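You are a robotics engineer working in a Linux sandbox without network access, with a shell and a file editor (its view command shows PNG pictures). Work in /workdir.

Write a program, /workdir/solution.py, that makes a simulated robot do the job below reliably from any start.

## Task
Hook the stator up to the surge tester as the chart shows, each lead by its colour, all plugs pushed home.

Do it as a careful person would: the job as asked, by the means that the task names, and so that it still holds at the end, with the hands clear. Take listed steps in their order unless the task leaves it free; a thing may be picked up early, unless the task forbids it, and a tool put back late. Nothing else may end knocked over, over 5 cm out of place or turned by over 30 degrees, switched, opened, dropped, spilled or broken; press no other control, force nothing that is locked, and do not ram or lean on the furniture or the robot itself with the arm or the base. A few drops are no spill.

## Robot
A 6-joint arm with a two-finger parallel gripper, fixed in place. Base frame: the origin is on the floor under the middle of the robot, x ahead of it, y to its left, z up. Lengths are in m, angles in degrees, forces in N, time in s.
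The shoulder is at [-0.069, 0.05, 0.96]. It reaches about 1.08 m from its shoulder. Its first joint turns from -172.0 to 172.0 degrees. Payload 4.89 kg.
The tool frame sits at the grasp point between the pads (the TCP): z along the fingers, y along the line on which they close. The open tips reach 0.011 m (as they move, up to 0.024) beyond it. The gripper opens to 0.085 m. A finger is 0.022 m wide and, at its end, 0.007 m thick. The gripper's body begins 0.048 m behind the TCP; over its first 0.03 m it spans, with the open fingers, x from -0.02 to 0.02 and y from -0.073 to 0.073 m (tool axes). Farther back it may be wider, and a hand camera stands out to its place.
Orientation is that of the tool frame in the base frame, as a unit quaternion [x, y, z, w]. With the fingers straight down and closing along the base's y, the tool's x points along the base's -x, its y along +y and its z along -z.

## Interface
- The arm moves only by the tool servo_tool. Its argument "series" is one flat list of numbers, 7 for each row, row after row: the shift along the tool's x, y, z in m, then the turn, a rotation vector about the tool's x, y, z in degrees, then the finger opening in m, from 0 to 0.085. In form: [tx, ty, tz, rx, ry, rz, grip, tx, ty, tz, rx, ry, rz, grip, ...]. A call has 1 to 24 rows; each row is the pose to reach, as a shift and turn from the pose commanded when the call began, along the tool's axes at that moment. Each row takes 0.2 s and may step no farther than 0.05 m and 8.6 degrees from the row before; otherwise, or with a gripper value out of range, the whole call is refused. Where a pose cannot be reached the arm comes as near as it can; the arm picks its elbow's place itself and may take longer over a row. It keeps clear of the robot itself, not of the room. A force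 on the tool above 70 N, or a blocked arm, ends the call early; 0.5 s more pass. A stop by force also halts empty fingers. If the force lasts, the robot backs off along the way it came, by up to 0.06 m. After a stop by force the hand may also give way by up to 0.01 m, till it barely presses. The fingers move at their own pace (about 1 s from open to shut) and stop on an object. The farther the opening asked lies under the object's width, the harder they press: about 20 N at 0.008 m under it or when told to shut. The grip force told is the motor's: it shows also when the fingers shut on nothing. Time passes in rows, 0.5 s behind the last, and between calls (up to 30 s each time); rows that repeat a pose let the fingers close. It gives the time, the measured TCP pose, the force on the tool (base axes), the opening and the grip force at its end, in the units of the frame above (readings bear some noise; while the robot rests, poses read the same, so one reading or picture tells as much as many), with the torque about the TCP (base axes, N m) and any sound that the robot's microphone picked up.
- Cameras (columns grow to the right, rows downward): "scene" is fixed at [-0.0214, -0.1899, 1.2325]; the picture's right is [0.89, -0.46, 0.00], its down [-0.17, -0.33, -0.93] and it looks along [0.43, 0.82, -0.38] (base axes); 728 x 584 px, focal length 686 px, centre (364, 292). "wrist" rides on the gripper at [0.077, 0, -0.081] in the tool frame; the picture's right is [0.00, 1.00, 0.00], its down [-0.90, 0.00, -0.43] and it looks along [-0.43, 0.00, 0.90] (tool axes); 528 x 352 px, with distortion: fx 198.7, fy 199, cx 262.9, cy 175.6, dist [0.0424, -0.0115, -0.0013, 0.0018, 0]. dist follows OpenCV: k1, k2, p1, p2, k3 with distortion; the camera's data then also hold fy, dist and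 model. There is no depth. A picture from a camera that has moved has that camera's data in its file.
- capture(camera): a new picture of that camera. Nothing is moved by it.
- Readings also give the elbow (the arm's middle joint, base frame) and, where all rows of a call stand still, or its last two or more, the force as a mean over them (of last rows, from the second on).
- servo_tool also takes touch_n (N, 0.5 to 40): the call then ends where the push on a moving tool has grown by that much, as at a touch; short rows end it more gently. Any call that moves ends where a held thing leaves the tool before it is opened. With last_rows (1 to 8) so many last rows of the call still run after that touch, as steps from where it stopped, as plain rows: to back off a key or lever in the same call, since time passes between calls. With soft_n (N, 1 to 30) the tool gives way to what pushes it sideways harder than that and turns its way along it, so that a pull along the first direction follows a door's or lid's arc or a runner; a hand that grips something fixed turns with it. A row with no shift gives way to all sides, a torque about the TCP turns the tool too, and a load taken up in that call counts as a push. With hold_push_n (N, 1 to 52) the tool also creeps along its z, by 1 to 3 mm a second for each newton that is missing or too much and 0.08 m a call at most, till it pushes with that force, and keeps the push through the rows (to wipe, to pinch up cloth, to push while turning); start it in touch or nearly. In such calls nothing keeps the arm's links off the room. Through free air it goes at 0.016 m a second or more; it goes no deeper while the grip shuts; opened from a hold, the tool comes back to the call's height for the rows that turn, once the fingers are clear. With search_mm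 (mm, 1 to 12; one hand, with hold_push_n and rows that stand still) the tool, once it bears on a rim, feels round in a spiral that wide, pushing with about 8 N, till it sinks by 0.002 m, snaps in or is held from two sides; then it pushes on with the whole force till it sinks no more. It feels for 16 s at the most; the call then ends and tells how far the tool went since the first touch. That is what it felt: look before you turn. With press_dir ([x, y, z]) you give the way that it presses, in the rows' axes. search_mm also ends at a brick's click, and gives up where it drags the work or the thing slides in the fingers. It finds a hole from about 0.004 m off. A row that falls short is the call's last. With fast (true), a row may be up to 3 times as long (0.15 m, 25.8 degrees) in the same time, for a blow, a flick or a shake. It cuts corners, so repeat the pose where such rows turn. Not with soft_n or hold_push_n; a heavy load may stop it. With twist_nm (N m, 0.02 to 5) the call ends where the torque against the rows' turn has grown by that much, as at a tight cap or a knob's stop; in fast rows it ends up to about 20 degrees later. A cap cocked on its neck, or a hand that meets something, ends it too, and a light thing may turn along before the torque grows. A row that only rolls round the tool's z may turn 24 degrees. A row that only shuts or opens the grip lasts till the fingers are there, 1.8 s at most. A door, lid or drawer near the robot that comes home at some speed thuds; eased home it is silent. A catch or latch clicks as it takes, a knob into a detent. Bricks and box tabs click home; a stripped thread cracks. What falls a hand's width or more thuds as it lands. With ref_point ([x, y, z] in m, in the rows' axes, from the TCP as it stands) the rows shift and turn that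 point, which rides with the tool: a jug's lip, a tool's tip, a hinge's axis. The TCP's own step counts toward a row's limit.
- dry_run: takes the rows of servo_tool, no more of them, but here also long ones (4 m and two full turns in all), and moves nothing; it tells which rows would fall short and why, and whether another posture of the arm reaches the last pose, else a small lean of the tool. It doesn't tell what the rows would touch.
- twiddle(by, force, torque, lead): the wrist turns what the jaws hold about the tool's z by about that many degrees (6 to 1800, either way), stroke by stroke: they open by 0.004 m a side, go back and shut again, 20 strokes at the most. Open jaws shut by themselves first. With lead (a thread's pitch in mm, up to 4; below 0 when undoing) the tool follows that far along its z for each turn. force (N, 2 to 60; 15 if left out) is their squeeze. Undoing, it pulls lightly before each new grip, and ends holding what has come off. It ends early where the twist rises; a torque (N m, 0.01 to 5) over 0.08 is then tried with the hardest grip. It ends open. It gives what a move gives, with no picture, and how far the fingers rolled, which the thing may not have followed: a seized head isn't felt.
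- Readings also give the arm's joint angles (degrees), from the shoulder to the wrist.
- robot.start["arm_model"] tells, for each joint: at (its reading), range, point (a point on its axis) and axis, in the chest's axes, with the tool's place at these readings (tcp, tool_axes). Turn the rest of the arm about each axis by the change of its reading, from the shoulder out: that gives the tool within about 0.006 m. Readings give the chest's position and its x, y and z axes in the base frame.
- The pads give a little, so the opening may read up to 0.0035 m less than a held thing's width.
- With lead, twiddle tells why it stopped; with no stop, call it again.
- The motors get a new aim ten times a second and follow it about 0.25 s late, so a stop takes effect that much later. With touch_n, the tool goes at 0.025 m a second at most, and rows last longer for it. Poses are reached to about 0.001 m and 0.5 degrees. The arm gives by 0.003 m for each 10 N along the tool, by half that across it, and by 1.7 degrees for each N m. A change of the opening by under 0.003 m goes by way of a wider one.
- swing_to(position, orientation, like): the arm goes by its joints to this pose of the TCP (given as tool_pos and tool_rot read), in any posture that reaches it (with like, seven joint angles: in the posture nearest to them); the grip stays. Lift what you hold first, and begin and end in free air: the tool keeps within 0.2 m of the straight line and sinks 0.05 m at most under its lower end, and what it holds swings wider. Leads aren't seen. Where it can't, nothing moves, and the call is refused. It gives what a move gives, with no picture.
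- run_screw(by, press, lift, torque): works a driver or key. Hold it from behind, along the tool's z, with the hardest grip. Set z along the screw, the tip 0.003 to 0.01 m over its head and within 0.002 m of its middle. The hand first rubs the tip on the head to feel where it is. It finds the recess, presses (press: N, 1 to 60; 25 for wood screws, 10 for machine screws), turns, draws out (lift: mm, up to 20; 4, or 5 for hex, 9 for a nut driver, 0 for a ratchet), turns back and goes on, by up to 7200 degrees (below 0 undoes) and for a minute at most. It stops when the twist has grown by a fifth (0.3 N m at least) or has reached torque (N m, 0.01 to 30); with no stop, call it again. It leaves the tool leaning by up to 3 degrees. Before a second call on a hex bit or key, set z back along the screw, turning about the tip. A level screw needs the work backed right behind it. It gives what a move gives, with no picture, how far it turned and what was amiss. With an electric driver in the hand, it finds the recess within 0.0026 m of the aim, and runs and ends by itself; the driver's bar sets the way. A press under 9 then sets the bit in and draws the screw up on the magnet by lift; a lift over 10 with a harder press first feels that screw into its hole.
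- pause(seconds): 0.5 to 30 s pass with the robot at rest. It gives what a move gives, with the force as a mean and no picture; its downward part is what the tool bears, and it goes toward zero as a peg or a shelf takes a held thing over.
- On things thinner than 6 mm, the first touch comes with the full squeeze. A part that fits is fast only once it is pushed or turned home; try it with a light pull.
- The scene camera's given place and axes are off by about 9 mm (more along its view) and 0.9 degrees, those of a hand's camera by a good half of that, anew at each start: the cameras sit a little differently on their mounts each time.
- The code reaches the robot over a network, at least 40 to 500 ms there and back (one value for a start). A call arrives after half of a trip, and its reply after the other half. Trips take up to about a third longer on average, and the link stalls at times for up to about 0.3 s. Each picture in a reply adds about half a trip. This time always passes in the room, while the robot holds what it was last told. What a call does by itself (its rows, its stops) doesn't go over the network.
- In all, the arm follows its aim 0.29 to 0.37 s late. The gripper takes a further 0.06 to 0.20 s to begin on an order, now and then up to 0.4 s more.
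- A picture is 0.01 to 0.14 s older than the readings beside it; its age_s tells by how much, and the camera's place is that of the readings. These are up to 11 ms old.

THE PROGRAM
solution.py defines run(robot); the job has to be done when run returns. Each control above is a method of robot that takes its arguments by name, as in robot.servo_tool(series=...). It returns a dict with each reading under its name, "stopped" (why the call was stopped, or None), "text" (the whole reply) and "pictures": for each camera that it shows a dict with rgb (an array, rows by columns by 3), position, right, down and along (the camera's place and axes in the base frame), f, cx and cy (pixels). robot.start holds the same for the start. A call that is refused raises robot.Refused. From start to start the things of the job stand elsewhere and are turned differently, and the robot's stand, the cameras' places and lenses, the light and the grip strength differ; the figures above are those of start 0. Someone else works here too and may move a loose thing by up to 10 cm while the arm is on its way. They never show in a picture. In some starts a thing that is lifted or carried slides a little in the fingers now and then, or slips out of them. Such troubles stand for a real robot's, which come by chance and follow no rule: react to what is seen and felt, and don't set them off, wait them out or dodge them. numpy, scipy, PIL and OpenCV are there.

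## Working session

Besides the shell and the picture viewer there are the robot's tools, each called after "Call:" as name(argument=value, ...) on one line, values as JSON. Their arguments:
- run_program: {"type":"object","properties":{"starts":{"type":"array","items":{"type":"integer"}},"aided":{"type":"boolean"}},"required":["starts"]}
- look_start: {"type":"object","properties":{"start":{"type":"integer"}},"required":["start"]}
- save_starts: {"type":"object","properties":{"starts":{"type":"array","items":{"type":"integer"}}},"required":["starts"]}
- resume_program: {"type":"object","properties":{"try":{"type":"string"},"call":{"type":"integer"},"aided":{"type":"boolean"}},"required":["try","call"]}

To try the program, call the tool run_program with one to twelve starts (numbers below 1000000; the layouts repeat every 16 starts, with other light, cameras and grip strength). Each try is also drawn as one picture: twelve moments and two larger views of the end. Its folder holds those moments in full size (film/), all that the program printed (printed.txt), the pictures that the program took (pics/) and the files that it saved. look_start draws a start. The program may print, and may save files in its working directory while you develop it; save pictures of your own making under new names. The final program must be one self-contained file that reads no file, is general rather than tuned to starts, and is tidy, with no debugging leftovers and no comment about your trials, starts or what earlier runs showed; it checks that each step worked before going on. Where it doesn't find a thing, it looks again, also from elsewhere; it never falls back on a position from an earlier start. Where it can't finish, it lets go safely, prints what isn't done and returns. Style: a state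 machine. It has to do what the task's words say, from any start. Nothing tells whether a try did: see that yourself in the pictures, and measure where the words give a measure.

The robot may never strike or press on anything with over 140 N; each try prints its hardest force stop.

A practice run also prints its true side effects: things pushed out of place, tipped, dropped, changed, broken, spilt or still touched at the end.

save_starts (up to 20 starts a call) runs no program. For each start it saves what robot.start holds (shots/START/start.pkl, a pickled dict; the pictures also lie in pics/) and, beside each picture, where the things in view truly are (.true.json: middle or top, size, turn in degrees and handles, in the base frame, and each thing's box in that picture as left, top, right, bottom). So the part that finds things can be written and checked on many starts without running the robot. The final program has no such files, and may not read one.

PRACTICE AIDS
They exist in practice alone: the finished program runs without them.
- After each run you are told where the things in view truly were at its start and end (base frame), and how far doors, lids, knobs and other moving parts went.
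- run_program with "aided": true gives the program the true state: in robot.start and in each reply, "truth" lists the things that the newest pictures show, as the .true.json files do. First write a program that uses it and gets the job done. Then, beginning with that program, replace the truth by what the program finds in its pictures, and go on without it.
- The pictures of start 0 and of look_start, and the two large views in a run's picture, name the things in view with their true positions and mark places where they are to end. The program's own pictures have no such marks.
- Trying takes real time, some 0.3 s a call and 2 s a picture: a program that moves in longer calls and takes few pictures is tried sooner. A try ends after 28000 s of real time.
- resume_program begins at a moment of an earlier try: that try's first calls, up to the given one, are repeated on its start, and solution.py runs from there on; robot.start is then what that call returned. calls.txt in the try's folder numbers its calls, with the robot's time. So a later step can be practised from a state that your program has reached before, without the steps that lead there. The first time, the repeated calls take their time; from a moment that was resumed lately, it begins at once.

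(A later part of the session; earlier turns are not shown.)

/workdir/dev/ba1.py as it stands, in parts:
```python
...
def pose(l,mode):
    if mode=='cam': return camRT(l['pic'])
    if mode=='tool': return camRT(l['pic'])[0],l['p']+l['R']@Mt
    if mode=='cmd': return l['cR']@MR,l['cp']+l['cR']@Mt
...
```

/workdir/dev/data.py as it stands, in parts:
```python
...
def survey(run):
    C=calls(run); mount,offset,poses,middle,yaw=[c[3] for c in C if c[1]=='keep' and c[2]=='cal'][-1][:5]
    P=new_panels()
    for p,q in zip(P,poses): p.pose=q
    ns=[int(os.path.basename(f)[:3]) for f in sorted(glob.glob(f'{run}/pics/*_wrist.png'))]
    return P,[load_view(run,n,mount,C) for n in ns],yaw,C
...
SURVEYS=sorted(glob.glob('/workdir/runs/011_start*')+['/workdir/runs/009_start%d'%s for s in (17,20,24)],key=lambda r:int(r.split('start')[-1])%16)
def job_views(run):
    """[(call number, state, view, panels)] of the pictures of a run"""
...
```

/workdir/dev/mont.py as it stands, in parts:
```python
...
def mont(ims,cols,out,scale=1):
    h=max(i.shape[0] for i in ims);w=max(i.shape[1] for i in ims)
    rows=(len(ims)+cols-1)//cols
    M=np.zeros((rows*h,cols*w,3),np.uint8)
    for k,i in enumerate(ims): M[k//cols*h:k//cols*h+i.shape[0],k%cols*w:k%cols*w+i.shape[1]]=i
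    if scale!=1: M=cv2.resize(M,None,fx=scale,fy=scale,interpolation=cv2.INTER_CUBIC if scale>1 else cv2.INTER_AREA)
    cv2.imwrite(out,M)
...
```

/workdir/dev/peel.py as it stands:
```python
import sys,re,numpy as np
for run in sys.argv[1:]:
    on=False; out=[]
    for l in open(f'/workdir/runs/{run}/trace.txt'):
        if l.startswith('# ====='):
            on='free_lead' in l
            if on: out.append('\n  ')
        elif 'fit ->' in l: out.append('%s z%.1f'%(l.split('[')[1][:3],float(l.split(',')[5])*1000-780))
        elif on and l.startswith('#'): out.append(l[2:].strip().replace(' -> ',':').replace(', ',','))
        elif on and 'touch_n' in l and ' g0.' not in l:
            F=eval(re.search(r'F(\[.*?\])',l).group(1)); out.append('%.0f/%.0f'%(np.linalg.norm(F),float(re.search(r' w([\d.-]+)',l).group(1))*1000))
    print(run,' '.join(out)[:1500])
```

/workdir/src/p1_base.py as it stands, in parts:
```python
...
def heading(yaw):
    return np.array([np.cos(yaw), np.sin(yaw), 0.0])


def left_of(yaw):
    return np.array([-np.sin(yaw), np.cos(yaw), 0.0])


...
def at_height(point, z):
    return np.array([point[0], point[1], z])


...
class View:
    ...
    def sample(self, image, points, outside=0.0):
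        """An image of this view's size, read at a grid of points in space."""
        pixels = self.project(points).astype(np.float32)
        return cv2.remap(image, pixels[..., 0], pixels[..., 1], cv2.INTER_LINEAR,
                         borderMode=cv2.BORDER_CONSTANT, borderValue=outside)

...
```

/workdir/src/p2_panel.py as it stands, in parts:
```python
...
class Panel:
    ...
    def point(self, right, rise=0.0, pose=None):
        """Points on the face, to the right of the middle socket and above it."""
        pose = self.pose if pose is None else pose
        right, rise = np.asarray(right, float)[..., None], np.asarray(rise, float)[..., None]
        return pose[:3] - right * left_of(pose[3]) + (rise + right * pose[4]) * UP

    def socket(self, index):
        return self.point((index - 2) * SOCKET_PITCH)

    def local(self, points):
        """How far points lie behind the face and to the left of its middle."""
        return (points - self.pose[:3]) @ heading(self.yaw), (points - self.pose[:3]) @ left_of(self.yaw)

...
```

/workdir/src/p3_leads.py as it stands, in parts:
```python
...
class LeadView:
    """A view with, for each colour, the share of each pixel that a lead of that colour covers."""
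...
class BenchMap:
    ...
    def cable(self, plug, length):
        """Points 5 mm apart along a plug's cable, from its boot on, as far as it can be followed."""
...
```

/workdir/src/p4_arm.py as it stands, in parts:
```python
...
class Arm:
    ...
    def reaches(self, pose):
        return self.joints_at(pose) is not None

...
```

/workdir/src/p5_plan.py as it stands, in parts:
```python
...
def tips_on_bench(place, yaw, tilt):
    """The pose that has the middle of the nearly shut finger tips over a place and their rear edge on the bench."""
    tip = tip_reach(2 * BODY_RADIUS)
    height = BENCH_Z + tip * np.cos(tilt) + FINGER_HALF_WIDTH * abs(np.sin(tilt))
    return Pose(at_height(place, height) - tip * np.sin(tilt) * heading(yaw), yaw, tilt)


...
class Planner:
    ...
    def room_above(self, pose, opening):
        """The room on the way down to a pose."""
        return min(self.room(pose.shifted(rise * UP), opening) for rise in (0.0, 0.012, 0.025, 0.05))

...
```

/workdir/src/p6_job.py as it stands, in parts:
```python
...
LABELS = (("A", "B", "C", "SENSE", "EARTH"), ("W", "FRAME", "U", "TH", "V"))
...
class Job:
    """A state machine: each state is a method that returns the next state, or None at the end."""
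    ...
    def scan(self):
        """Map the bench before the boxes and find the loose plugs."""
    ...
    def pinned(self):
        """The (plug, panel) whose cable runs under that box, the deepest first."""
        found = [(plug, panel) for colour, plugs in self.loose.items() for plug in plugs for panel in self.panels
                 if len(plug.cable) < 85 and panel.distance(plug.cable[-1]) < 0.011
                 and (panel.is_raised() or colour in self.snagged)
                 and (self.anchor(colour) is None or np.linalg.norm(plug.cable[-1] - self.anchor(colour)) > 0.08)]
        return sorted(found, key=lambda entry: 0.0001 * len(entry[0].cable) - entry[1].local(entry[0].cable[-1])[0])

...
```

```bash
cd /workdir; for r in 018_start17 018_start34 018_start42 018_start43; do python3 dev/peel.py $r; done; awk '/===== free_lead/{c++} c==1' runs/018_start42/trace.txt | head -60 | sed "s/'//g; s/, /,/g" | cut -c1-170; ls runs/018_start42 runs/018_start42/film
```

```text
018_start17 tes z0.9 sta z10.5 
   peel:pinch P[0.4842,-0.5335,0.7662] y273 t12 w25 cr0.00 touch_down:-0.001 3/3 4/3 5/3 4/3 4/3 6/3 6/3 7/3 6/3 5/3 5/3 6/3 5/3 5/3 6/3 6/3 6/3 6/3 5/3 6/3 5/3 6/3 6/3 6/3 5/3 5/3 6/3 6/3 7/3 6/3 6/3 6/3 5/3 6/3 5/3 6/3 6/3 6/3 6/3 7/3 6/3 5/3 7/3 5/3 6/3 haul:False 3/3 2/3 tes z0.6 sta z4.8 
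   peel:pinch P[0.213,-0.8844,0.7645] y-124 t0 w15 cr0.04 tes z0.5 sta z4.6 
   peel:pinch P[0.2733,-0.8846,0.7645] y-71 t0 w41 cr0.00 touch_down:0.0078 tes z0.2 sta z4.4 
   peel:pinch P[0.2799,-0.8713,0.7645] y66 t0 w15 cr0.00 tes z0.5 sta z4.5 
   peel:pinch P[0.4284,-0.5596,0.7645] y247 t0 w15 cr0.00 touch_down:-0.0005 3/3 4/3 3/3 5/3 5/3 5/3 6/3 7/3 5/3 5/3 7/3 6/3 7/3 6/3 6/3 6/3 6/3 6/3 7/3 5/3 6/3 7/3 6/3 6/3 6/3 5/3 5/3 3/3 5/3 6/3 6/3 6/3 6/3 6/3 7/3 7/3 6/3 6/3 7/3 7/3 5/3 4/3 5/3 6/3 6/3 haul:False 2/3 1/3 tes z0.4 sta z4.6 
   peel:pinch P[0.2869,-0.8466,0.7662] y44 t12 w25 cr0.00 tes z0.8 sta z4.3 
   peel:pinch P[0.22,-0.8699,0.7645] y-116 t0 w15 cr0.03 touch_down:-0.0006 1/3 2/3 1/3 haul:True 1/3 1/3 1/3 1/3 0/3 haul:True 1/3 1/3 tes z0.5 sta z4.4 
   peel:pinch P[0.2739,-0.885,0.7645] y-72 t0 w41 cr0.00 touch_down:0.0091 tes z0.6 sta z4.5
018_start34 tes z-4.6 sta z0.5 
   peel:None peel:pinch P[0.4109,0.5044,0.7645] y275 t0 w15 cr0.00 touch_down:-0.0001 4/3 4/3 2/3 7/3 8/3 7/3 6/3 5/3 6/3 6/3 4/3 5/3 4/3 5/3 6/3 5/3 7/3 5/3 6/3 5/3 3/2 2/2 6/2 4/2 4/2 4/2 6/2 4/2 6/2 6/2 5/2 haul:False 4/2 4/2 tes z-0.5 sta z1.4
018_start42 tes z5.4 sta z8.1 
   peel:pinch P[0.5533,0.187,0.7645] y-50 t0 w25 cr0.02 touch_down:-0.0001 1/6 1/6 3/6 1/6 3/6 4/6 7/6 3/6 3/6 6/6 4/6 3/6 5/6 4/6 4/6 1/6 7/6 5/6 5/6 4/6 5/6 7/6 7/6 6/6 6/6 4/6 3/6 5/6 6/6 6/6 5/6 5/6 8/6 6/6 6/6 9/6 5/6 7/6 7/6 6/6 7/6 7/6 7/6 6/6 7/6 haul:False 3/6 1/6 tes z-0.2 sta z2.2 
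   peel:pinch P[0.4604,0.2737,0.7662] y11 t12 w25 cr0.02 touch_down:-0.0002 2/3 5/3 2/3 4/3 2/3 5/3 8/3 7/3 4/3 3/3 2/3 5/3 2/3 3/3 4/3 3/3 4/3 haul:True 1/3 11/3 10/3 13/3 13/3 14/3 16/3 16/3 18/3 0/3 1/2 haul:True 1/2 1/3 tes z-0.1 sta z-1.0
018_start43 tes z4.4 sta z-0.6 
   peel:None peel:pinch P[0.4701,0.6265,0.7669] y-26 t24 w41 cr0.00 touch_down:0.0003 tes z2.4 sta z-0.8 
   peel:None peel:pinch P[0.4745,0.6408,0.7669] y-14 t24 w41 cr0.00 touch_down:0.0015 tes z2.5 sta z-0.4 
   peel:None peel:pinch P[0.4682,0.6822,0.7669] y30 t24 w41 cr0.52 touch_down:0.0013 tes z2.5 sta z-0.2 
   peel:None peel:pinch P[0.4671,0.6894,0.7669] y25 t24 w41 cr0.37 touch_down:0.0011 tes z2.7 sta z-0.6 
   peel:None peel:pinch P[0.4676,0.6886,0.7669] y24 t24 w41 cr0.08 touch_down:0.001 tes z2.3 sta z-0.4 
   peel:None peel:pinch P[0.4649,0.6728,0.7669] y-14 t24 w41 cr0.81 touch_down:0.0009 tes z2.4 sta z-0.4 
   peel:None peel:pinch P[0.4662,0.6674,0.7669] y-13 t24 w41 cr0.00 touch_down:0.0012 tes z2.5 sta z-0.3 
   peel:pinch P[0.4704,0.6611,0.7669] y-5 t24 w41 cr0.00 touch_down:-0.0005 tes z2.9 sta z-0.1
# ===== free_lead   cpu5
# peel -> pinch P[0.5533,0.187,0.7645] y-50 t0 w25 cr0.02
23 t34.3 r1  p[0.4149,0.7391,0.9895] F[-0.2,-0.9,-0.3] w0.0851 g0.1 
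24 t38.2 r15  p[0.551,0.1865,0.9917] F[-0.5,-0.8,-0.8] w0.0255 g0.1 
25 t46.1 r5 {touch_n: 8} p[0.5559,0.1853,0.8135] F[-1.1,0.2,-0.3] w0.0255 g0.1 
26 t48.1 r2 {touch_n: 4} p[0.5541,0.1864,0.7859] F[-0.1,0.1,-0.5] w0.0255 g0.2 
27 t49.8 r4 {touch_n: 3} p[0.5536,0.1856,0.7689] F[0.4,0.1,0.3] w0.0255 g0.0 
28 t52.0 r8 {touch_n: 2} p[0.5527,0.186,0.764] F[0.1,-0.7,0.2] w0.0255 g0.4 {stopped: stopped in row 7: the force on the tool changed by as much a}
29 t53.1 r1  p[0.5525,0.1861,0.7649] F[-1.0,-0.6,0.2] w0.0255 g0.1 
# touch_down -> -0.0001
30 t55.0 r3  p[0.5528,0.1869,0.765] F[-0.1,1.7,-0.2] w0.0058 g24.5 
31 t56.3 r2  p[0.5526,0.1877,0.7747] F[-0.3,4.1,-1.5] w0.0058 g24.4 
32 t59.0 r9 {touch_n: 14} p[0.5136,0.1921,0.775] F[0.2,1.2,0.0] w0.0058 g23.9 
33 t61.4 r9 {touch_n: 14} p[0.4923,0.1983,0.7751] F[-0.2,0.7,-0.5] w0.0058 g23.7 {stopped: stopped in row 8: the force on the tool changed by as much a}
34 t63.0 r9 {touch_n: 14} p[0.4854,0.202,0.7753] F[1.4,1.6,-1.8] w0.0058 g24.4 {stopped: stopped in row 4: the force on the tool changed by as much a}
35 t64.5 r9 {touch_n: 14} p[0.4799,0.205,0.7764] F[0.3,0.7,-0.5] w0.0058 g24.7 {stopped: stopped in row 4: the force on the tool changed by as much a}
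36 t66.2 r9 {touch_n: 14} p[0.4746,0.2071,0.7757] F[2.1,1.7,-0.7] w0.0058 g24.1 {stopped: stopped in row 4: the force on the tool changed by as much a}
37 t67.6 r9 {touch_n: 14} p[0.472,0.207,0.7757] F[2.6,2.4,0.3] w0.0058 g24.4 {stopped: stopped in row 3: the force on the tool changed by as much a}
38 t69.1 r9 {touch_n: 14} p[0.4701,0.2075,0.7763] F[4.8,4.3,-1.2] w0.0058 g23.9 {stopped: stopped in row 4: the force on the tool changed by as much a}
39 t70.6 r3 {touch_n: 14} p[0.4684,0.2086,0.7758] F[1.8,1.9,-0.5] w0.0058 g23.3 {stopped: stopped in row 3: the force on the tool changed by as much a}
40 t72.0 r9 {touch_n: 14} p[0.4653,0.2097,0.7761] F[1.8,2.3,-1.1] w0.0058 g24.0 {stopped: stopped in row 4: the force on the tool changed by as much a}
41 t73.4 r9 {touch_n: 14} p[0.4644,0.2101,0.7769] F[4.5,2.9,-1.4] w0.0058 g24.1 {stopped: stopped in row 3: the force on the tool changed by as much a}
42 t75.0 r3 {touch_n: 14} p[0.4626,0.2103,0.7766] F[2.7,2.4,-1.3] w0.0058 g24.5 {stopped: stopped in row 3: the force on the tool changed by as much a}
43 t76.4 r9 {touch_n: 14} p[0.4609,0.2096,0.7775] F[1.6,2.4,-0.5] w0.0058 g24.5 {stopped: stopped in row 4: the force on the tool changed by as much a}
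44 t77.8 r9 {touch_n: 14} p[0.4595,0.2094,0.7776] F[3.6,2.9,-1.3] w0.0058 g24.6 {stopped: stopped in row 3: the force on the tool changed by as much a}
45 t79.3 r9 {touch_n: 14} p[0.457,0.2101,0.7772] F[3.3,2.1,-0.5] w0.0058 g24.4 {stopped: stopped in row 4: the force on the tool changed by as much a}
46 t80.8 r8 {touch_n: 14} p[0.4553,0.2095,0.7774] F[2.5,3.2,-1.5] w0.0058 g24.2 {stopped: stopped in row 3: the force on the tool changed by as much a}
47 t82.2 r9 {touch_n: 14} p[0.4524,0.2112,0.7772] F[0.0,1.2,-0.6] w0.0058 g24.1 {stopped: stopped in row 4: the force on the tool changed by as much a}
48 t83.7 r8 {touch_n: 14} p[0.4494,0.2126,0.7778] F[5.4,4.4,-0.3] w0.0058 g24.6 {stopped: stopped in row 4: the force on the tool changed by as much a}
49 t85.1 r2 {touch_n: 14} p[0.4484,0.2129,0.7781] F[2.8,3.9,-1.1] w0.0058 g24.4 {stopped: stopped in row 2: the force on the tool changed by as much a}
50 t86.6 r8 {touch_n: 14} p[0.4476,0.2126,0.7777] F[2.4,3.9,-1.4] w0.0058 g24.1 {stopped: stopped in row 4: the force on the tool changed by as much a}
51 t88.0 r8 {touch_n: 14} p[0.4469,0.2123,0.7786] F[2.8,2.3,-1.5] w0.0058 g24.4 {stopped: stopped in row 4: the force on the tool changed by as much a}
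52 t89.5 r7 {touch_n: 14} p[0.4461,0.2123,0.7782] F[3.7,3.3,-1.5] w0.0058 g24.2 {stopped: stopped in row 3: the force on the tool changed by as much a}
53 t90.9 r7 {touch_n: 14} p[0.4445,0.212,0.7773] F[4.3,5.2,-1.5] w0.0058 g24.5 {stopped: stopped in row 3: the force on the tool changed by as much a}
54 t92.4 r3 {touch_n: 14} p[0.4439,0.2122,0.7784] F[5.4,4.8,-1.9] w0.0058 g24.6 {stopped: stopped in row 3: the force on the tool changed by as much a}
55 t94.0 r3 {touch_n: 14} p[0.4423,0.2134,0.7778] F[4.3,3.5,-0.4] w0.0058 g24.1 {stopped: stopped in row 3: the force on the tool changed by as much a}
56 t95.6 r3 {touch_n: 14} p[0.4409,0.2146,0.7777] F[4.9,3.6,-0.2] w0.0058 g24.3 {stopped: stopped in row 3: the force on the tool changed by as much a}
57 t97.0 r2 {touch_n: 14} p[0.4406,0.2143,0.778] F[3.1,2.8,-0.9] w0.0058 g24.3 {stopped: stopped in row 2: the force on the tool changed by as much a}
58 t98.4 r6 {touch_n: 14} p[0.439,0.2141,0.7785] F[2.3,1.7,-0.9] w0.0058 g23.9 {stopped: stopped in row 3: the force on the tool changed by as much a}
59 t99.8 r6 {touch_n: 14} p[0.4383,0.2141,0.778] F[3.6,3.6,-1.5] w0.0058 g24.8 {stopped: stopped in row 3: the force on the tool changed by as much a}
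60 t101.4 r3 {touch_n: 14} p[0.4373,0.2145,0.7783] F[4.1,4.4,-0.7] w0.0058 g24.4 {stopped: stopped in row 3: the force on the tool changed by as much a}
61 t103.0 r3 {touch_n: 14} p[0.4367,0.2147,0.7783] F[4.4,3.6,-0.9] w0.0058 g24.3 {stopped: stopped in row 3: the force on the tool changed by as much a}
62 t104.5 r3 {touch_n: 14} p[0.4369,0.2142,0.7781] F[4.0,3.0,-0.8] w0.0058 g23.8 {stopped: stopped in row 3: the force on the tool changed by as much a}
63 t106.1 r3 {touch_n: 14} p[0.4369,0.2139,0.7785] F[4.0,3.7,-0.5] w0.0058 g23.7 {stopped: stopped in row 3: the force on the tool changed by as much a}
64 t107.6 r3 {touch_n: 14} p[0.4367,0.2135,0.7783] F[4.8,5.6,-1.9] w0.0058 g24.3 {stopped: stopped in row 3: the force on the tool changed by as much a}
65 t109.2 r3 {touch_n: 14} p[0.4348,0.2157,0.7782] F[4.2,3.5,-1.2] w0.0058 g24.5 {stopped: stopped in row 3: the force on the tool changed by as much a}
66 t110.7 r3 {touch_n: 14} p[0.4334,0.2161,0.7784] F[3.7,4.9,-2.1] w0.0058 g23.8 {stopped: stopped in row 3: the force on the tool changed by as much a}
67 t112.3 r3 {touch_n: 14} p[0.4337,0.2159,0.7792] F[6.0,6.4,-1.6] w0.0058 g24.3 {stopped: stopped in row 3: the force on the tool changed by as much a}
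68 t113.8 r3 {touch_n: 14} p[0.4333,0.2155,0.7795] F[4.0,3.3,-0.6] w0.0058 g24.1 {stopped: stopped in row 3: the force on the tool changed by as much a}
69 t115.4 r3 {touch_n: 14} p[0.4329,0.2159,0.7796] F[5.1,4.8,-1.4] w0.0058 g24.3 {stopped: stopped in row 3: the force on the tool changed by as much a}
70 t116.9 r3 {touch_n: 14} p[0.4331,0.2155,0.78] F[5.4,4.2,-1.3] w0.0058 g24.6 {stopped: stopped in row 3: the force on the tool changed by as much a}
71 t118.4 r3 {touch_n: 14} p[0.433,0.2154,0.7787] F[4.4,3.5,-1.9] w0.0058 g24.4 {stopped: stopped in row 3: the force on the tool changed by as much a}
72 t120.0 r3 {touch_n: 14} p[0.4325,0.2158,0.7788] F[4.9,4.2,-0.9] w0.0058 g24.1 {stopped: stopped in row 3: the force on the tool changed by as much a}
73 t121.6 r3 {touch_n: 14} p[0.4319,0.216,0.7794] F[5.4,5.0,-1.2] w0.0058 g24.4 {stopped: stopped in row 3: the force on the tool changed by as much a}
74 t123.1 r2 {touch_n: 14} p[0.4322,0.2158,0.7789] F[5.0,4.6,-2.2] w0.0058 g24.3 {stopped: stopped in row 2: the force on the tool changed by as much a}
75 t124.7 r3 {touch_n: 14} p[0.4317,0.2154,0.7798] F[4.9,3.7,-1.6] w0.0058 g24.0 {stopped: stopped in row 3: the force on the tool changed by as much a}
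76 t126.3 r3 {touch_n: 14} p[0.4321,0.2146,0.7794] F[4.0,5.1,-1.4] w0.0058 g24.1 {stopped: stopped in row 3: the force on the tool changed by as much a}
# haul -> False
77 t127.6 r2 {touch_n: 6} p[0.4323,0.2151,0.7789] F[1.7,1.7,-1.6] w0.0058 g24.2 {stopped: stopped in row 2: the force on the tool changed by as much a}
78 t129.0 r5 {touch_n: 2.5} p[0.4321,0.215,0.7755] F[0.6,1.0,-0.3] w0.0058 g24.1 {stopped: stopped in row 4: the force on the tool changed by as much a}
runs/018_start42:
calls.pkl
calls.txt
film
film.png
pics
printed.txt
solution.py
trace.txt

runs/018_start42/film:
00_0s.png
01_20s.png
02_38s.png
03_52s.png
04_71s.png
05_88s.png
06_106s.png
07_125s.png
08_155s.png
09_173s.png
10_205s.png
11_246s.png
```

```bash
cd /workdir; cat dev/data.py dev/mont.py; cat dev/t_det2.py; ls runs/018_start17/pics | head -30
```

```text
import sys,os,glob,json,pickle,re
sys.path.insert(0,'/workdir/dev')
from mont import mont
_src=''.join(open(f).read() for f in sorted(glob.glob('/workdir/src/p*.py')))
exec(compile(_src,'src','exec'),globals())
np.set_printoptions(precision=4,suppress=True,linewidth=170)
def calls(run):
    out=[];f=open(f'{run}/calls.pkl','rb')
    while True:
        try: out.append(pickle.load(f))
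        except EOFError: return out
def new_panels():
    return [Panel('tester',(1.0,0.6,0.17),25,0.17,0.125),Panel('stator',(0.35,1.0,0.2),45,0.19,0.075,(0.012,0.19,0.09,0.185))]
def load_view(run,n,mount,C):
    p=json.load(open(f'{run}/pics/{n:03d}_wrist.json')); p['rgb']=cv2.imread(f'{run}/pics/{n:03d}_wrist.png')[...,::-1]
    d=[c[3] for c in C if c[0]<=n and c[1]!='keep' and 'tool_rot' in c[3]][-1]
    v=View(p,mount,opening=d['grip_width']); R=Rotation.from_quat(d['tool_rot']).as_matrix()
    v.tool=R,v.told_place-R@CAMERA_MOUNT; v.n=n
    return v
def survey(run):
    C=calls(run); mount,offset,poses,middle,yaw=[c[3] for c in C if c[1]=='keep' and c[2]=='cal'][-1][:5]
    P=new_panels()
    for p,q in zip(P,poses): p.pose=q
    ns=[int(os.path.basename(f)[:3]) for f in sorted(glob.glob(f'{run}/pics/*_wrist.png'))]
    return P,[load_view(run,n,mount,C) for n in ns],yaw,C
def true_plugs(start):
    out=[]
    for cam in ('scene','wrist'):
        for t in json.load(open(f'/workdir/shots/{start}/pics/000_{cam}.true.json'))['things']:
            if 'plug' in t['name'] and not any(np.allclose(t['centre'],o[1]) for o in out): out.append((t['name'].split()[0],np.array(t['centre'])))
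    return out
SURVEYS=sorted(glob.glob('/workdir/runs/011_start*')+['/workdir/runs/009_start%d'%s for s in (17,20,24)],key=lambda r:int(r.split('start')[-1])%16)
def job_views(run):
    """[(call number, state, view, panels)] of the pictures of a run"""
    C=calls(run); fs=sorted(f for f in glob.glob(f'{run}/pics/*_wrist.png') if not os.path.basename(f).startswith('000'))
    caps=[i for i,c in enumerate(C) if c[1]=='capture' and c[2].get('camera')=='wrist']; out=[]
    for i,f in zip(caps[-len(fs):],fs):
        J=[c[3] for c in C[:i] if c[1]=='keep' and c[2]=='job'][-1]; P=new_panels()
        for p,q in zip(P,J['poses']): p.pose=q
        p=json.load(open(f[:-4]+'.json')); p['rgb']=cv2.imread(f)[...,::-1]
        d=[c[3] for c in C[:i] if c[1]!='keep' and 'tool_rot' in c[3]][-1]
        v=View(p,J['mount'],opening=d['grip_width']); R=Rotation.from_quat(d['tool_rot']).as_matrix()
        v.tool=R,v.told_place-R@CAMERA_MOUNT; v.file=f; out.append((C[i][0],J['state'],v,P))
    return out
def tile(seen,plug,half=(45,30),z=5):
    v=seen.view; c=np.round(v.project(plug.place)).astype(int); r0,c0=max(c[1]-half[0],0),max(c[0]-half[1],0)
    sl=np.s_[r0:r0+2*half[0],c0:c0+2*half[1]]
    a=np.clip(v.rgb[sl][...,::-1]*150/np.percentile(v.rgb[sl],80),0,255).astype(np.uint8)
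    b=np.repeat((seen.cover[plug.colour][sl]*255).astype(np.uint8)[...,None],3,2); b[seen.hand[sl]]=(80,0,0)
    out=[]
    for im in (a,b):
        im=cv2.resize(im,None,fx=z,fy=z,interpolation=cv2.INTER_NEAREST)
        for piece in (PLUG_BODY,PLUG_BOOT,PLUG_PIN):
            px=(v.project(plug.carry(piece))-(c0,r0)+0.5)*z
            cv2.polylines(im,[cv2.convexHull(np.round(px).astype(np.int32))],True,(255,0,255),1)
        out.append(im)
    return np.vstack(out)
import sys,cv2,numpy as np,glob
def mont(ims,cols,out,scale=1):
    h=max(i.shape[0] for i in ims);w=max(i.shape[1] for i in ims)
    rows=(len(ims)+cols-1)//cols
    M=np.zeros((rows*h,cols*w,3),np.uint8)
    for k,i in enumerate(ims): M[k//cols*h:k//cols*h+i.shape[0],k%cols*w:k%cols*w+i.shape[1]]=i
    if scale!=1: M=cv2.resize(M,None,fx=scale,fy=scale,interpolation=cv2.INTER_CUBIC if scale>1 else cv2.INTER_AREA)
    cv2.imwrite(out,M)
if __name__=='__main__':
    cols=int(sys.argv[1]); scale=float(sys.argv[2]); ims=[]
    for f in sys.argv[3:]:
        i=cv2.imread(f); cv2.putText(i,f.split('/')[-1][:-4],(4,14),0,0.45,(0,255,255),1); ims.append(i)
    mont(ims,cols,'tmp/m.png',scale)
import sys,time; sys.path.insert(0,'/workdir/dev')
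import data
from data import *
log=[]; f0=data.fit_lying_plug
def f(L,g):
    r=f0(L,g); log.append(r); return r
data.fit_lying_plug=f
tr=[];fa=[]
for run in SURVEYS:
    st=int(run.split('start')[-1]); P,V,yaw,C=survey(run); T=true_plugs(st)
    front=at_height(np.mean([p.pose[:3] for p in P],0),0.745); t=time.time()
    M=BenchMap([LeadView(v,P) for v in V[-3:]],front-0.12*heading(yaw),0.5)
    for c in COLOURS:
        log.clear(); ps=M.plugs(c); ok=lambda p:min(np.linalg.norm(p.place-x) for n,x in T if n==c)<0.008
        for p,a in log: (tr if ok(p) else fa).append(round(a,2))
        if [ok(p) for p in ps]!=[True,True]: print(st,c,[(ok(p),len(p.cable),[round(a,2) for q,a in log if q is p]) for p in ps])
print(sorted(tr)[:8],sorted(fa)[-12:],time.time()-t)
000_scene.json
000_scene.png
000_wrist.json
000_wrist.png
003_wrist.json
003_wrist.png
006_wrist.json
006_wrist.png
008_wrist.json
008_wrist.png
010_wrist.json
010_wrist.png
015_wrist.json
015_wrist.png
018_wrist.json
018_wrist.png
020_wrist.json
020_wrist.png
023_wrist.json
023_wrist.png
025_wrist.json
025_wrist.png
027_wrist.json
027_wrist.png
104_wrist.json
104_wrist.png
107_wrist.json
107_wrist.png
109_wrist.json
109_wrist.png
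```

```bash
cd /workdir; cat > dev/top.py <<'E'
import sys; sys.path.insert(0,'/workdir/dev')
from data import *
def top(views,P,half=(0.3,0.46),step=0.001,z=0.745):
    front=at_height(np.mean([p.pose[:3] for p in P],0),z); a=P[0].pose[:3]-P[1].pose[:3]; yaw=np.arctan2(-a[0],a[1])
    if np.cos(yaw-P[0].yaw)<0: yaw+=np.pi
    u,v=np.meshgrid(np.arange(0.12,-half[0],-step),np.arange(half[1],-half[1],-step),indexing='ij')
    grid=front+u[...,None]*heading(yaw)+v[...,None]*left_of(yaw)
    im=np.zeros(grid.shape,np.float32); best=np.zeros(grid.shape[:2])
    for w in views:
        s=LeadView(w,P); t=w.place-grid; st=t[...,2]/np.linalg.norm(t,axis=2)
        st=st*(0.1+0.9*(w.sample(s.open.astype(np.float32),grid)>0.99))*(w.sample(np.ones(w.rgb.shape[:2],np.float32),grid)>0.99)
        b=st>best; best[b]=st[b]; im[b]=w.sample(w.rgb,grid)[b]
    im=np.clip(im*130/np.median(im[best>0.4]),0,255).astype(np.uint8)[...,::-1].copy()
    def px(p): return np.round(np.stack([(half[1]-(p-front)@left_of(yaw))/step,(0.12-(p-front)@heading(yaw))/step],-1)).astype(np.int32)
    for p in P:
        c=np.array([p.point(r)+d*heading(p.yaw) for r,d in((-.11,0),(.11,0),(.11,.17),(-.11,.17))]); cv2.polylines(im,[px(c)],True,(255,0,255),1)
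        for i,l in enumerate(LABELS[P.index(p)]): cv2.putText(im,l[:2],tuple(map(int,px(p.socket(i))+(-8,-6))),0,0.4,(0,255,255),1)
    cv2.arrowedLine(im,tuple(map(int,px(front-0.22*heading(yaw)))),tuple(map(int,px(front-0.22*heading(yaw)-0.06*front/np.linalg.norm(front[:2])*(1,1,0)))),(255,255,255),2)
    return im,px
if __name__=='__main__':
    ims=[]
    for a in sys.argv[1:]:
        run,k=(a.split(':')+['0'])[:2]; V=[v for v in job_views('/workdir/runs/'+run) if v[1]=='scan']; k=int(k)%(len(V)//3); V=V[3*k:3*k+3]
        im,_=top([v[2] for v in V],V[0][3]); cv2.putText(im,a+' @%d'%V[0][0],(4,14),0,0.5,(0,255,255),1); ims.append(im)
    mont(ims,min(2,len(ims)),'/workdir/tmp/m.png')
E
python3 dev/top.py 018_start17 018_start34 018_start42 018_start43
```

```text
(no output)
```

View /workdir/tmp/m.png

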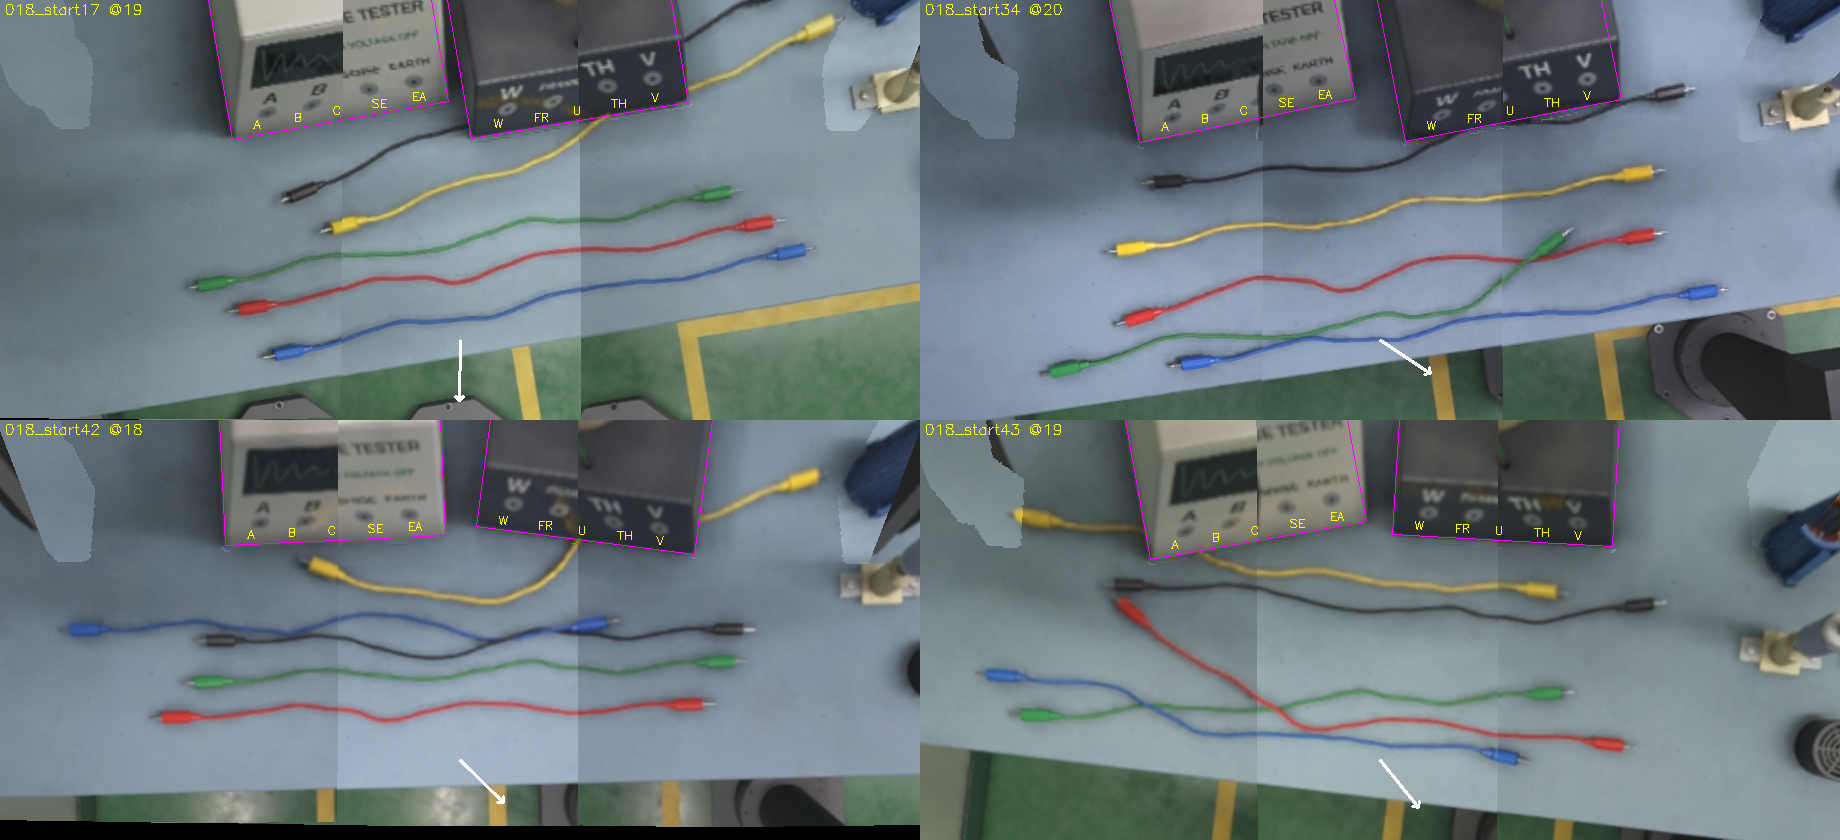

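```bash
cd /workdir; for c in 2 3 4 6; do awk -v k=$c '/===== /{on=0} /===== free_lead/{c++; on=1} c==k && on' runs/018_start17/trace.txt | head -14 | sed "s/'//g; s/, /,/g" | cut -c1-200; done; awk '/===== /{on=0} /===== free_lead/{c++; on=1} (c==1||c==8) && on' runs/018_start43/trace.txt | grep -v touch_n| sed "s/'//g; s/, /,/g" | cut -c1-200
```

```text
# ===== free_lead   cpu12
# peel -> pinch P[0.213,-0.8844,0.7645] y-124 t0 w15 cr0.04
91 t134.1 r1  p[0.5944,-0.343,0.99] F[-0.7,-0.7,-0.3] w0.0853 g0.1 
92 t138.3 r17  p[0.2277,-0.8636,0.9921] F[-0.8,0.3,1.5] w0.0148 g0.1 {out of reach,approached as far as the arm can: row 17 (row 17: joint 3 at its end (1 is at the shoulder); short by 0.027 m and 3.0
93 t139.7 r3  p[0.2278,-0.8636,0.9922] F[0.1,-0.2,-0.1] w0.0148 g0.0 
94 t140.6 r1  p[0.2278,-0.8636,0.9921] F[0.1,-0.0,-0.2] w0.0148 g0.1 
# ===== free_lead   cpu18
# peel -> pinch P[0.2733,-0.8846,0.7645] y-71 t0 w41 cr0.00
103 t158.0 r6  p[0.2714,-0.8837,0.9006] F[0.9,-0.9,0.3] w0.0412 g0.0 
104 t162.1 r3 {touch_n: 8} p[0.2715,-0.8851,0.8137] F[0.1,0.1,0.2] w0.0412 g0.0 
105 t163.9 r2 {touch_n: 4} p[0.2728,-0.8852,0.7868] F[-0.4,-0.5,-0.1] w0.0412 g0.0 
106 t165.6 r4 {touch_n: 3} p[0.2723,-0.885,0.7726] F[-0.2,-1.1,-0.3] w0.0412 g0.2 {stopped: stopped in row 4: the force on the tool changed by as much a}
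107 t166.4 r1  p[0.2724,-0.8851,0.7738] F[-0.5,-0.3,-0.8] w0.0412 g0.1 
# touch_down -> 0.0078
108 t167.7 r3  p[0.2723,-0.8851,0.7738] F[0.1,0.1,-0.0] w0.0412 g0.1 
109 t169.2 r4  p[0.2726,-0.8856,0.8408] F[0.1,0.5,0.3] w0.0412 g0.1 
# ===== free_lead   cpu25
# peel -> pinch P[0.2799,-0.8713,0.7645] y66 t0 w15 cr0.00
119 t186.7 r1  p[0.5063,-0.37,0.9913] F[-1.0,0.9,0.7] w0.0852 g0.1 
120 t190.8 r17  p[0.2883,-0.8535,0.9879] F[0.5,0.6,0.5] w0.015 g0.2 {out of reach,approached as far as the arm can: row 17 (row 17: joint 3 at its end (1 is at the shoulder); short by 0.024 m and 5.0 
121 t192.1 r3  p[0.2886,-0.8531,0.9879] F[0.0,-0.4,-0.0] w0.015 g0.0 
122 t193.0 r1  p[0.2886,-0.8531,0.9879] F[-0.0,-0.0,0.1] w0.015 g0.1 
# ===== free_lead   cpu40
# peel -> pinch P[0.2869,-0.8466,0.7662] y44 t12 w25 cr0.00
199 t313.9 r1  p[0.568,-0.403,0.9899] F[-0.2,0.4,0.3] w0.0853 g0.0 
200 t317.9 r15  p[0.3012,-0.8245,0.9925] F[0.1,0.5,0.1] w0.0251 g0.1 {out of reach,approached as far as the arm can: row 15 (row 15: joint 3 at its end (1 is at the shoulder); short by 0.029 m and 5.0
201 t319.2 r3  p[0.3019,-0.8242,0.9918] F[-0.1,0.1,0.1] w0.0251 g0.0 
202 t320.1 r1  p[0.3019,-0.8242,0.9918] F[-0.4,0.1,0.2] w0.0251 g0.1 
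# ===== free_lead   cpu6
# peel -> None
# peel -> pinch P[0.4701,0.6265,0.7669] y-26 t24 w41 cr0.00
24 t35.7 r9  p[0.4698,0.6278,0.9] F[0.2,0.4,0.4] w0.0411 g0.1 
31 t48.4 r1  p[0.4703,0.628,0.7684] F[-0.6,0.0,-0.4] w0.0411 g0.0 
# touch_down -> 0.0003
32 t50.6 r3  p[0.4704,0.628,0.7685] F[0.3,0.3,0.4] w0.0001 g12.9 
33 t52.8 r3  p[0.4703,0.6278,0.7686] F[-0.2,-0.5,0.3] w0.0415 g0.1 
34 t54.4 r4  p[0.4718,0.6268,0.8396] F[0.0,0.7,0.8] w0.0415 g0.1 
# ===== free_lead   cpu56
# peel -> pinch P[0.4704,0.6611,0.7669] y-5 t24 w41 cr0.00
163 t302.9 r11  p[0.4728,0.6572,0.9011] F[0.4,0.4,0.5] w0.0416 g0.0 
168 t314.3 r1  p[0.4708,0.6618,0.7675] F[0.3,0.7,1.0] w0.0416 g0.0 
# touch_down -> -0.0005
169 t316.2 r3  p[0.4712,0.6625,0.7696] F[0.9,1.3,2.4] w0.0 g12.7 
170 t318.3 r3  p[0.471,0.6618,0.7675] F[0.1,-0.3,1.2] w0.0417 g0.1 
171 t319.8 r4  p[0.4707,0.6619,0.8399] F[0.1,0.3,0.3] w0.0417 g0.1 
```

```bash
cd /workdir; cat > dev/offl.py <<'E'
import sys; sys.path.insert(0,'/workdir/dev')
from data import *
class FakeRobot:
    def __init__(s,start): s.start=pickle.load(open(f'/workdir/shots/{start}/start.pkl','rb'))
def job_at(run,k=0):
    st=int(run.split('start')[-1]); V=[v for v in job_views('/workdir/runs/'+run) if v[1]=='scan']; k%=len(V)//3; V=V[3*k:3*k+3]
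    J=Job(FakeRobot(st))
    for p,q in zip(J.panels,V[0][3]): p.pose=q.pose
    views=iter([v[2] for v in V]); J.look_from=lambda *a:next(views); J.scan(); return J
E
cat > tmp/a.py <<'E'
from offl import *
J=job_at('018_start43')
for plug,panel in J.pinned():
    print(plug.colour,plug.place,len(plug.cable),panel.name,np.round(panel.local(plug.cable[-1]),3))
    for i in range(2,len(plug.cable)-2,3):
        a=plug.cable[i-2]-plug.cable[i+2]; y=np.arctan2(a[1],a[0]); o=[]
        for r in (0,np.pi):
            p=tips_on_bench(plug.cable[i],y+r,0.1); o+=[round(J.plan.room_above(p,0.015),3),J.arm.reaches(p)]
        print(i,np.round(panel.local(plug.cable[i]),3),o)
        if i>20: break
print(J.arm.model['range'])
E
PYTHONPATH=dev python3 tmp/a.py
```

```text
Traceback (most recent call last):
  File "/workdir/tmp/a.py", line 1, in <module>
    from offl import *
  File "/workdir/dev/offl.py", line 2, in <module>
    from data import *
  File "/workdir/dev/data.py", line 3, in <module>
    from mont import mont
  File "/workdir/dev/mont.py", line 1, in <module>
    import sys,cv2,numpy as np,glob
ModuleNotFoundError: No module named 'cv2'
```

```bash
cd /workdir; echo $PYTHONPATH; cat > dev/py <<'E'
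#!/bin/bash
PYTHONPATH=/workdir/dev:$PYTHONPATH exec python3 "$@"
E
chmod +x dev/py; cat dev/sub.py; dev/py tmp/a.py
```

```text
def sub(f,a,b,n=1):
    f='/workdir/src/'+{1:'p1_base',2:'p2_panel',3:'p3_leads',4:'p4_arm',5:'p5_plan',6:'p6_job'}[f]+'.py'
    s=open(f).read(); assert s.count(a)>=1,(f,a); open(f,'w').write(s.replace(a,b) if n==0 else s.replace(a,b,n))
def between(f,a,b,new):
    """replace from the start of a up to (not including) b"""
    f='/workdir/src/'+{1:'p1_base',2:'p2_panel',3:'p3_leads',4:'p4_arm',5:'p5_plan',6:'p6_job'}[f]+'.py'
    s=open(f).read(); i=s.index(a); j=s.index(b,i+1) if b else len(s); open(f,'w').write(s[:i]+new+s[j:])
yellow [0.5012 0.8787 0.7465] 16 tester [0.032 0.117]
2 [0.047 0.18 ] [np.float64(-0.026), False, np.float64(0.019), False]
5 [0.042 0.166] [np.float64(-0.032), True, np.float64(0.005), False]
8 [0.039 0.152] [np.float64(-0.038), True, np.float64(-0.008), False]
11 [0.037 0.137] [np.float64(-0.036), True, np.float64(-0.019), False]
yellow [0.4904 0.3706 0.7465] 65 tester [-0.006  0.056]
2 [-0.089 -0.239] [np.float64(-0.009), True, np.float64(-0.008), True]
5 [-0.086 -0.225] [np.float64(-0.008), True, np.float64(-0.009), True]
8 [-0.085 -0.21 ] [np.float64(-0.005), True, np.float64(-0.008), True]
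11 [-0.083 -0.195] [np.float64(-0.003), True, np.float64(-0.006), True]
14 [-0.082 -0.18 ] [np.float64(-0.001), True, np.float64(-0.002), True]
17 [-0.078 -0.165] [np.float64(-0.004), True, np.float64(-0.002), True]
20 [-0.073 -0.151] [np.float64(-0.003), True, np.float64(-0.003), True]
23 [-0.07  -0.137] [np.float64(-0.003), True, np.float64(-0.003), True]
[[-170.0, 170.0], [-95.0, 112.0], [0.0, 0.0], [2.0, 164.0], [-66.0, 273.0], [-170.0, 170.0], [-175.0, 175.0]]
```

```bash
cd /workdir; cat > tmp/a.py <<'E'
from data import *
for run in SURVEYS:
    st=int(run.split('start')[-1]); P,V,yaw,C=survey(run); T={}
    for cam in ('scene','wrist'):
        for t in json.load(open(f'/workdir/shots/{st}/pics/000_{cam}.true.json'))['things']: T[t['name']]=t
    if st in (32,17): print({k:(v.get('size')) for k,v in T.items() if 'plug' not in k and 'socket' not in k})
    o=[]
    for k,t in T.items():
        if 'plug' in k or 'lead' in k or 'socket' in k or 'centre' not in t: continue
        a,b=P[1].local(np.array(t['centre']))
        if b<-0.15 or b>0.5: o.append('%s(%.2f,%.2f)'%(k[:10],a,b))
    print(st%16,' '.join(o))
E
dev/py tmp/a.py
```

```text
{'red test lead': None, 'yellow test lead': None, 'blue test lead': None, 'black test lead': None, 'green test lead': None, 'small rotor': [0.029, 0.029, 0.126]}
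0 small roto(-0.10,-0.28)
{'red test lead': None, 'yellow test lead': None, 'blue test lead': None, 'black test lead': None, 'green test lead': None}
1 
2 
3 
4 
5 fan cowl(-0.13,-0.34)
6 small roto(-0.04,-0.30)
7 
8 
9 
10 
11 
12 small roto(-0.03,-0.30)
13 
14 
```

```bash
cd /workdir; python3 - <<'E'
import json
d=json.load(open('shots/17/pics/000_scene.true.json'))
for t in d['things']: print(str(t)[:200])
E
python3 dev/mont.py 2 1 shots/17/pics/000_scene.png shots/43/pics/000_scene.png
```

```text
{'name': 'red test lead', 'centre': [0.312, -0.536, 0.743], 'corners': [[0.477, -0.37, 0.746], [0.146, -0.701, 0.746], [0.146, -0.701, 0.746], [0.477, -0.37, 0.746]], 'top_z': 0.746, 'box': [254, 269,
{'name': 'red test plug', 'centre': [0.494, -0.353, 0.746], 'size': [0.013, 0.013, 0.052], 'yaw': -42.0, 'tilt': 90, 'foot_top_z': [0.74, 0.753], 'box': [246, 251, 256, 270]}
{'name': 'red test plug', 'centre': [0.129, -0.718, 0.746], 'size': [0.013, 0.013, 0.052], 'yaw': -40.0, 'tilt': 90, 'foot_top_z': [0.74, 0.753], 'box': [354, 480, 371, 512]}
{'name': 'yellow test lead', 'centre': [0.327, -0.688, 0.743], 'corners': [[0.452, -0.491, 0.746], [0.207, -0.889, 0.746], [0.207, -0.889, 0.746], [0.452, -0.491, 0.746]], 'top_z': 0.746, 'box': [306,
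{'name': 'yellow test plug', 'centre': [0.468, -0.472, 0.746], 'size': [0.013, 0.013, 0.052], 'yaw': -39.0, 'tilt': 90, 'foot_top_z': [0.739, 0.753], 'box': [295, 277, 309, 296]}
{'name': 'yellow test plug', 'centre': [0.195, -0.91, 0.746], 'size': [0.013, 0.013, 0.052], 'yaw': 148.0, 'tilt': 90, 'foot_top_z': [0.74, 0.753], 'box': [483, 483, 510, 511]}
{'name': 'blue test lead', 'centre': [0.264, -0.526, 0.743], 'corners': [[0.423, -0.354, 0.746], [0.103, -0.696, 0.746], [0.103, -0.696, 0.746], [0.423, -0.354, 0.746]], 'top_z': 0.746, 'box': [234, 2
{'name': 'blue test plug', 'centre': [0.439, -0.337, 0.746], 'size': [0.013, 0.013, 0.052], 'yaw': -41.0, 'tilt': 90, 'foot_top_z': [0.74, 0.753], 'box': [226, 269, 237, 288]}
{'name': 'blue test plug', 'centre': [0.087, -0.714, 0.746], 'size': [0.013, 0.013, 0.052], 'yaw': 128.0, 'tilt': 90, 'foot_top_z': [0.74, 0.753], 'box': [342, 505, 360, 538]}
{'name': 'black test lead', 'centre': [0.387, -0.695, 0.743], 'corners': [[0.508, -0.495, 0.746], [0.265, -0.894, 0.746], [0.265, -0.894, 0.746], [0.508, -0.495, 0.746]], 'top_z': 0.746, 'box': [320, 
{'name': 'black test plug', 'centre': [0.521, -0.474, 0.746], 'size': [0.013, 0.013, 0.052], 'yaw': -29.0, 'tilt': 90, 'foot_top_z': [0.74, 0.753], 'box': [305, 258, 322, 276]}
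{'name': 'black test plug', 'centre': [0.253, -0.915, 0.746], 'size': [0.013, 0.013, 0.052], 'yaw': 0.0, 'tilt': 90, 'foot_top_z': [0.74, 0.753], 'box': [494, 450, 520, 476]}
{'name': 'green test lead', 'centre': [0.361, -0.534, 0.743], 'corners': [[0.524, -0.366, 0.746], [0.197, -0.701, 0.746], [0.197, -0.701, 0.746], [0.524, -0.366, 0.746]], 'top_z': 0.746, 'box': [262, 
{'name': 'green test plug', 'centre': [0.541, -0.349, 0.746], 'size': [0.013, 0.013, 0.052], 'yaw': -42.0, 'tilt': 90, 'foot_top_z': [0.74, 0.753], 'box': [254, 234, 265, 252]}
{'name': 'green test plug', 'centre': [0.18, -0.718, 0.746], 'size': [0.013, 0.013, 0.052], 'yaw': 123.0, 'tilt': 90, 'foot_top_z': [0.74, 0.753], 'box': [365, 450, 382, 480]}
```

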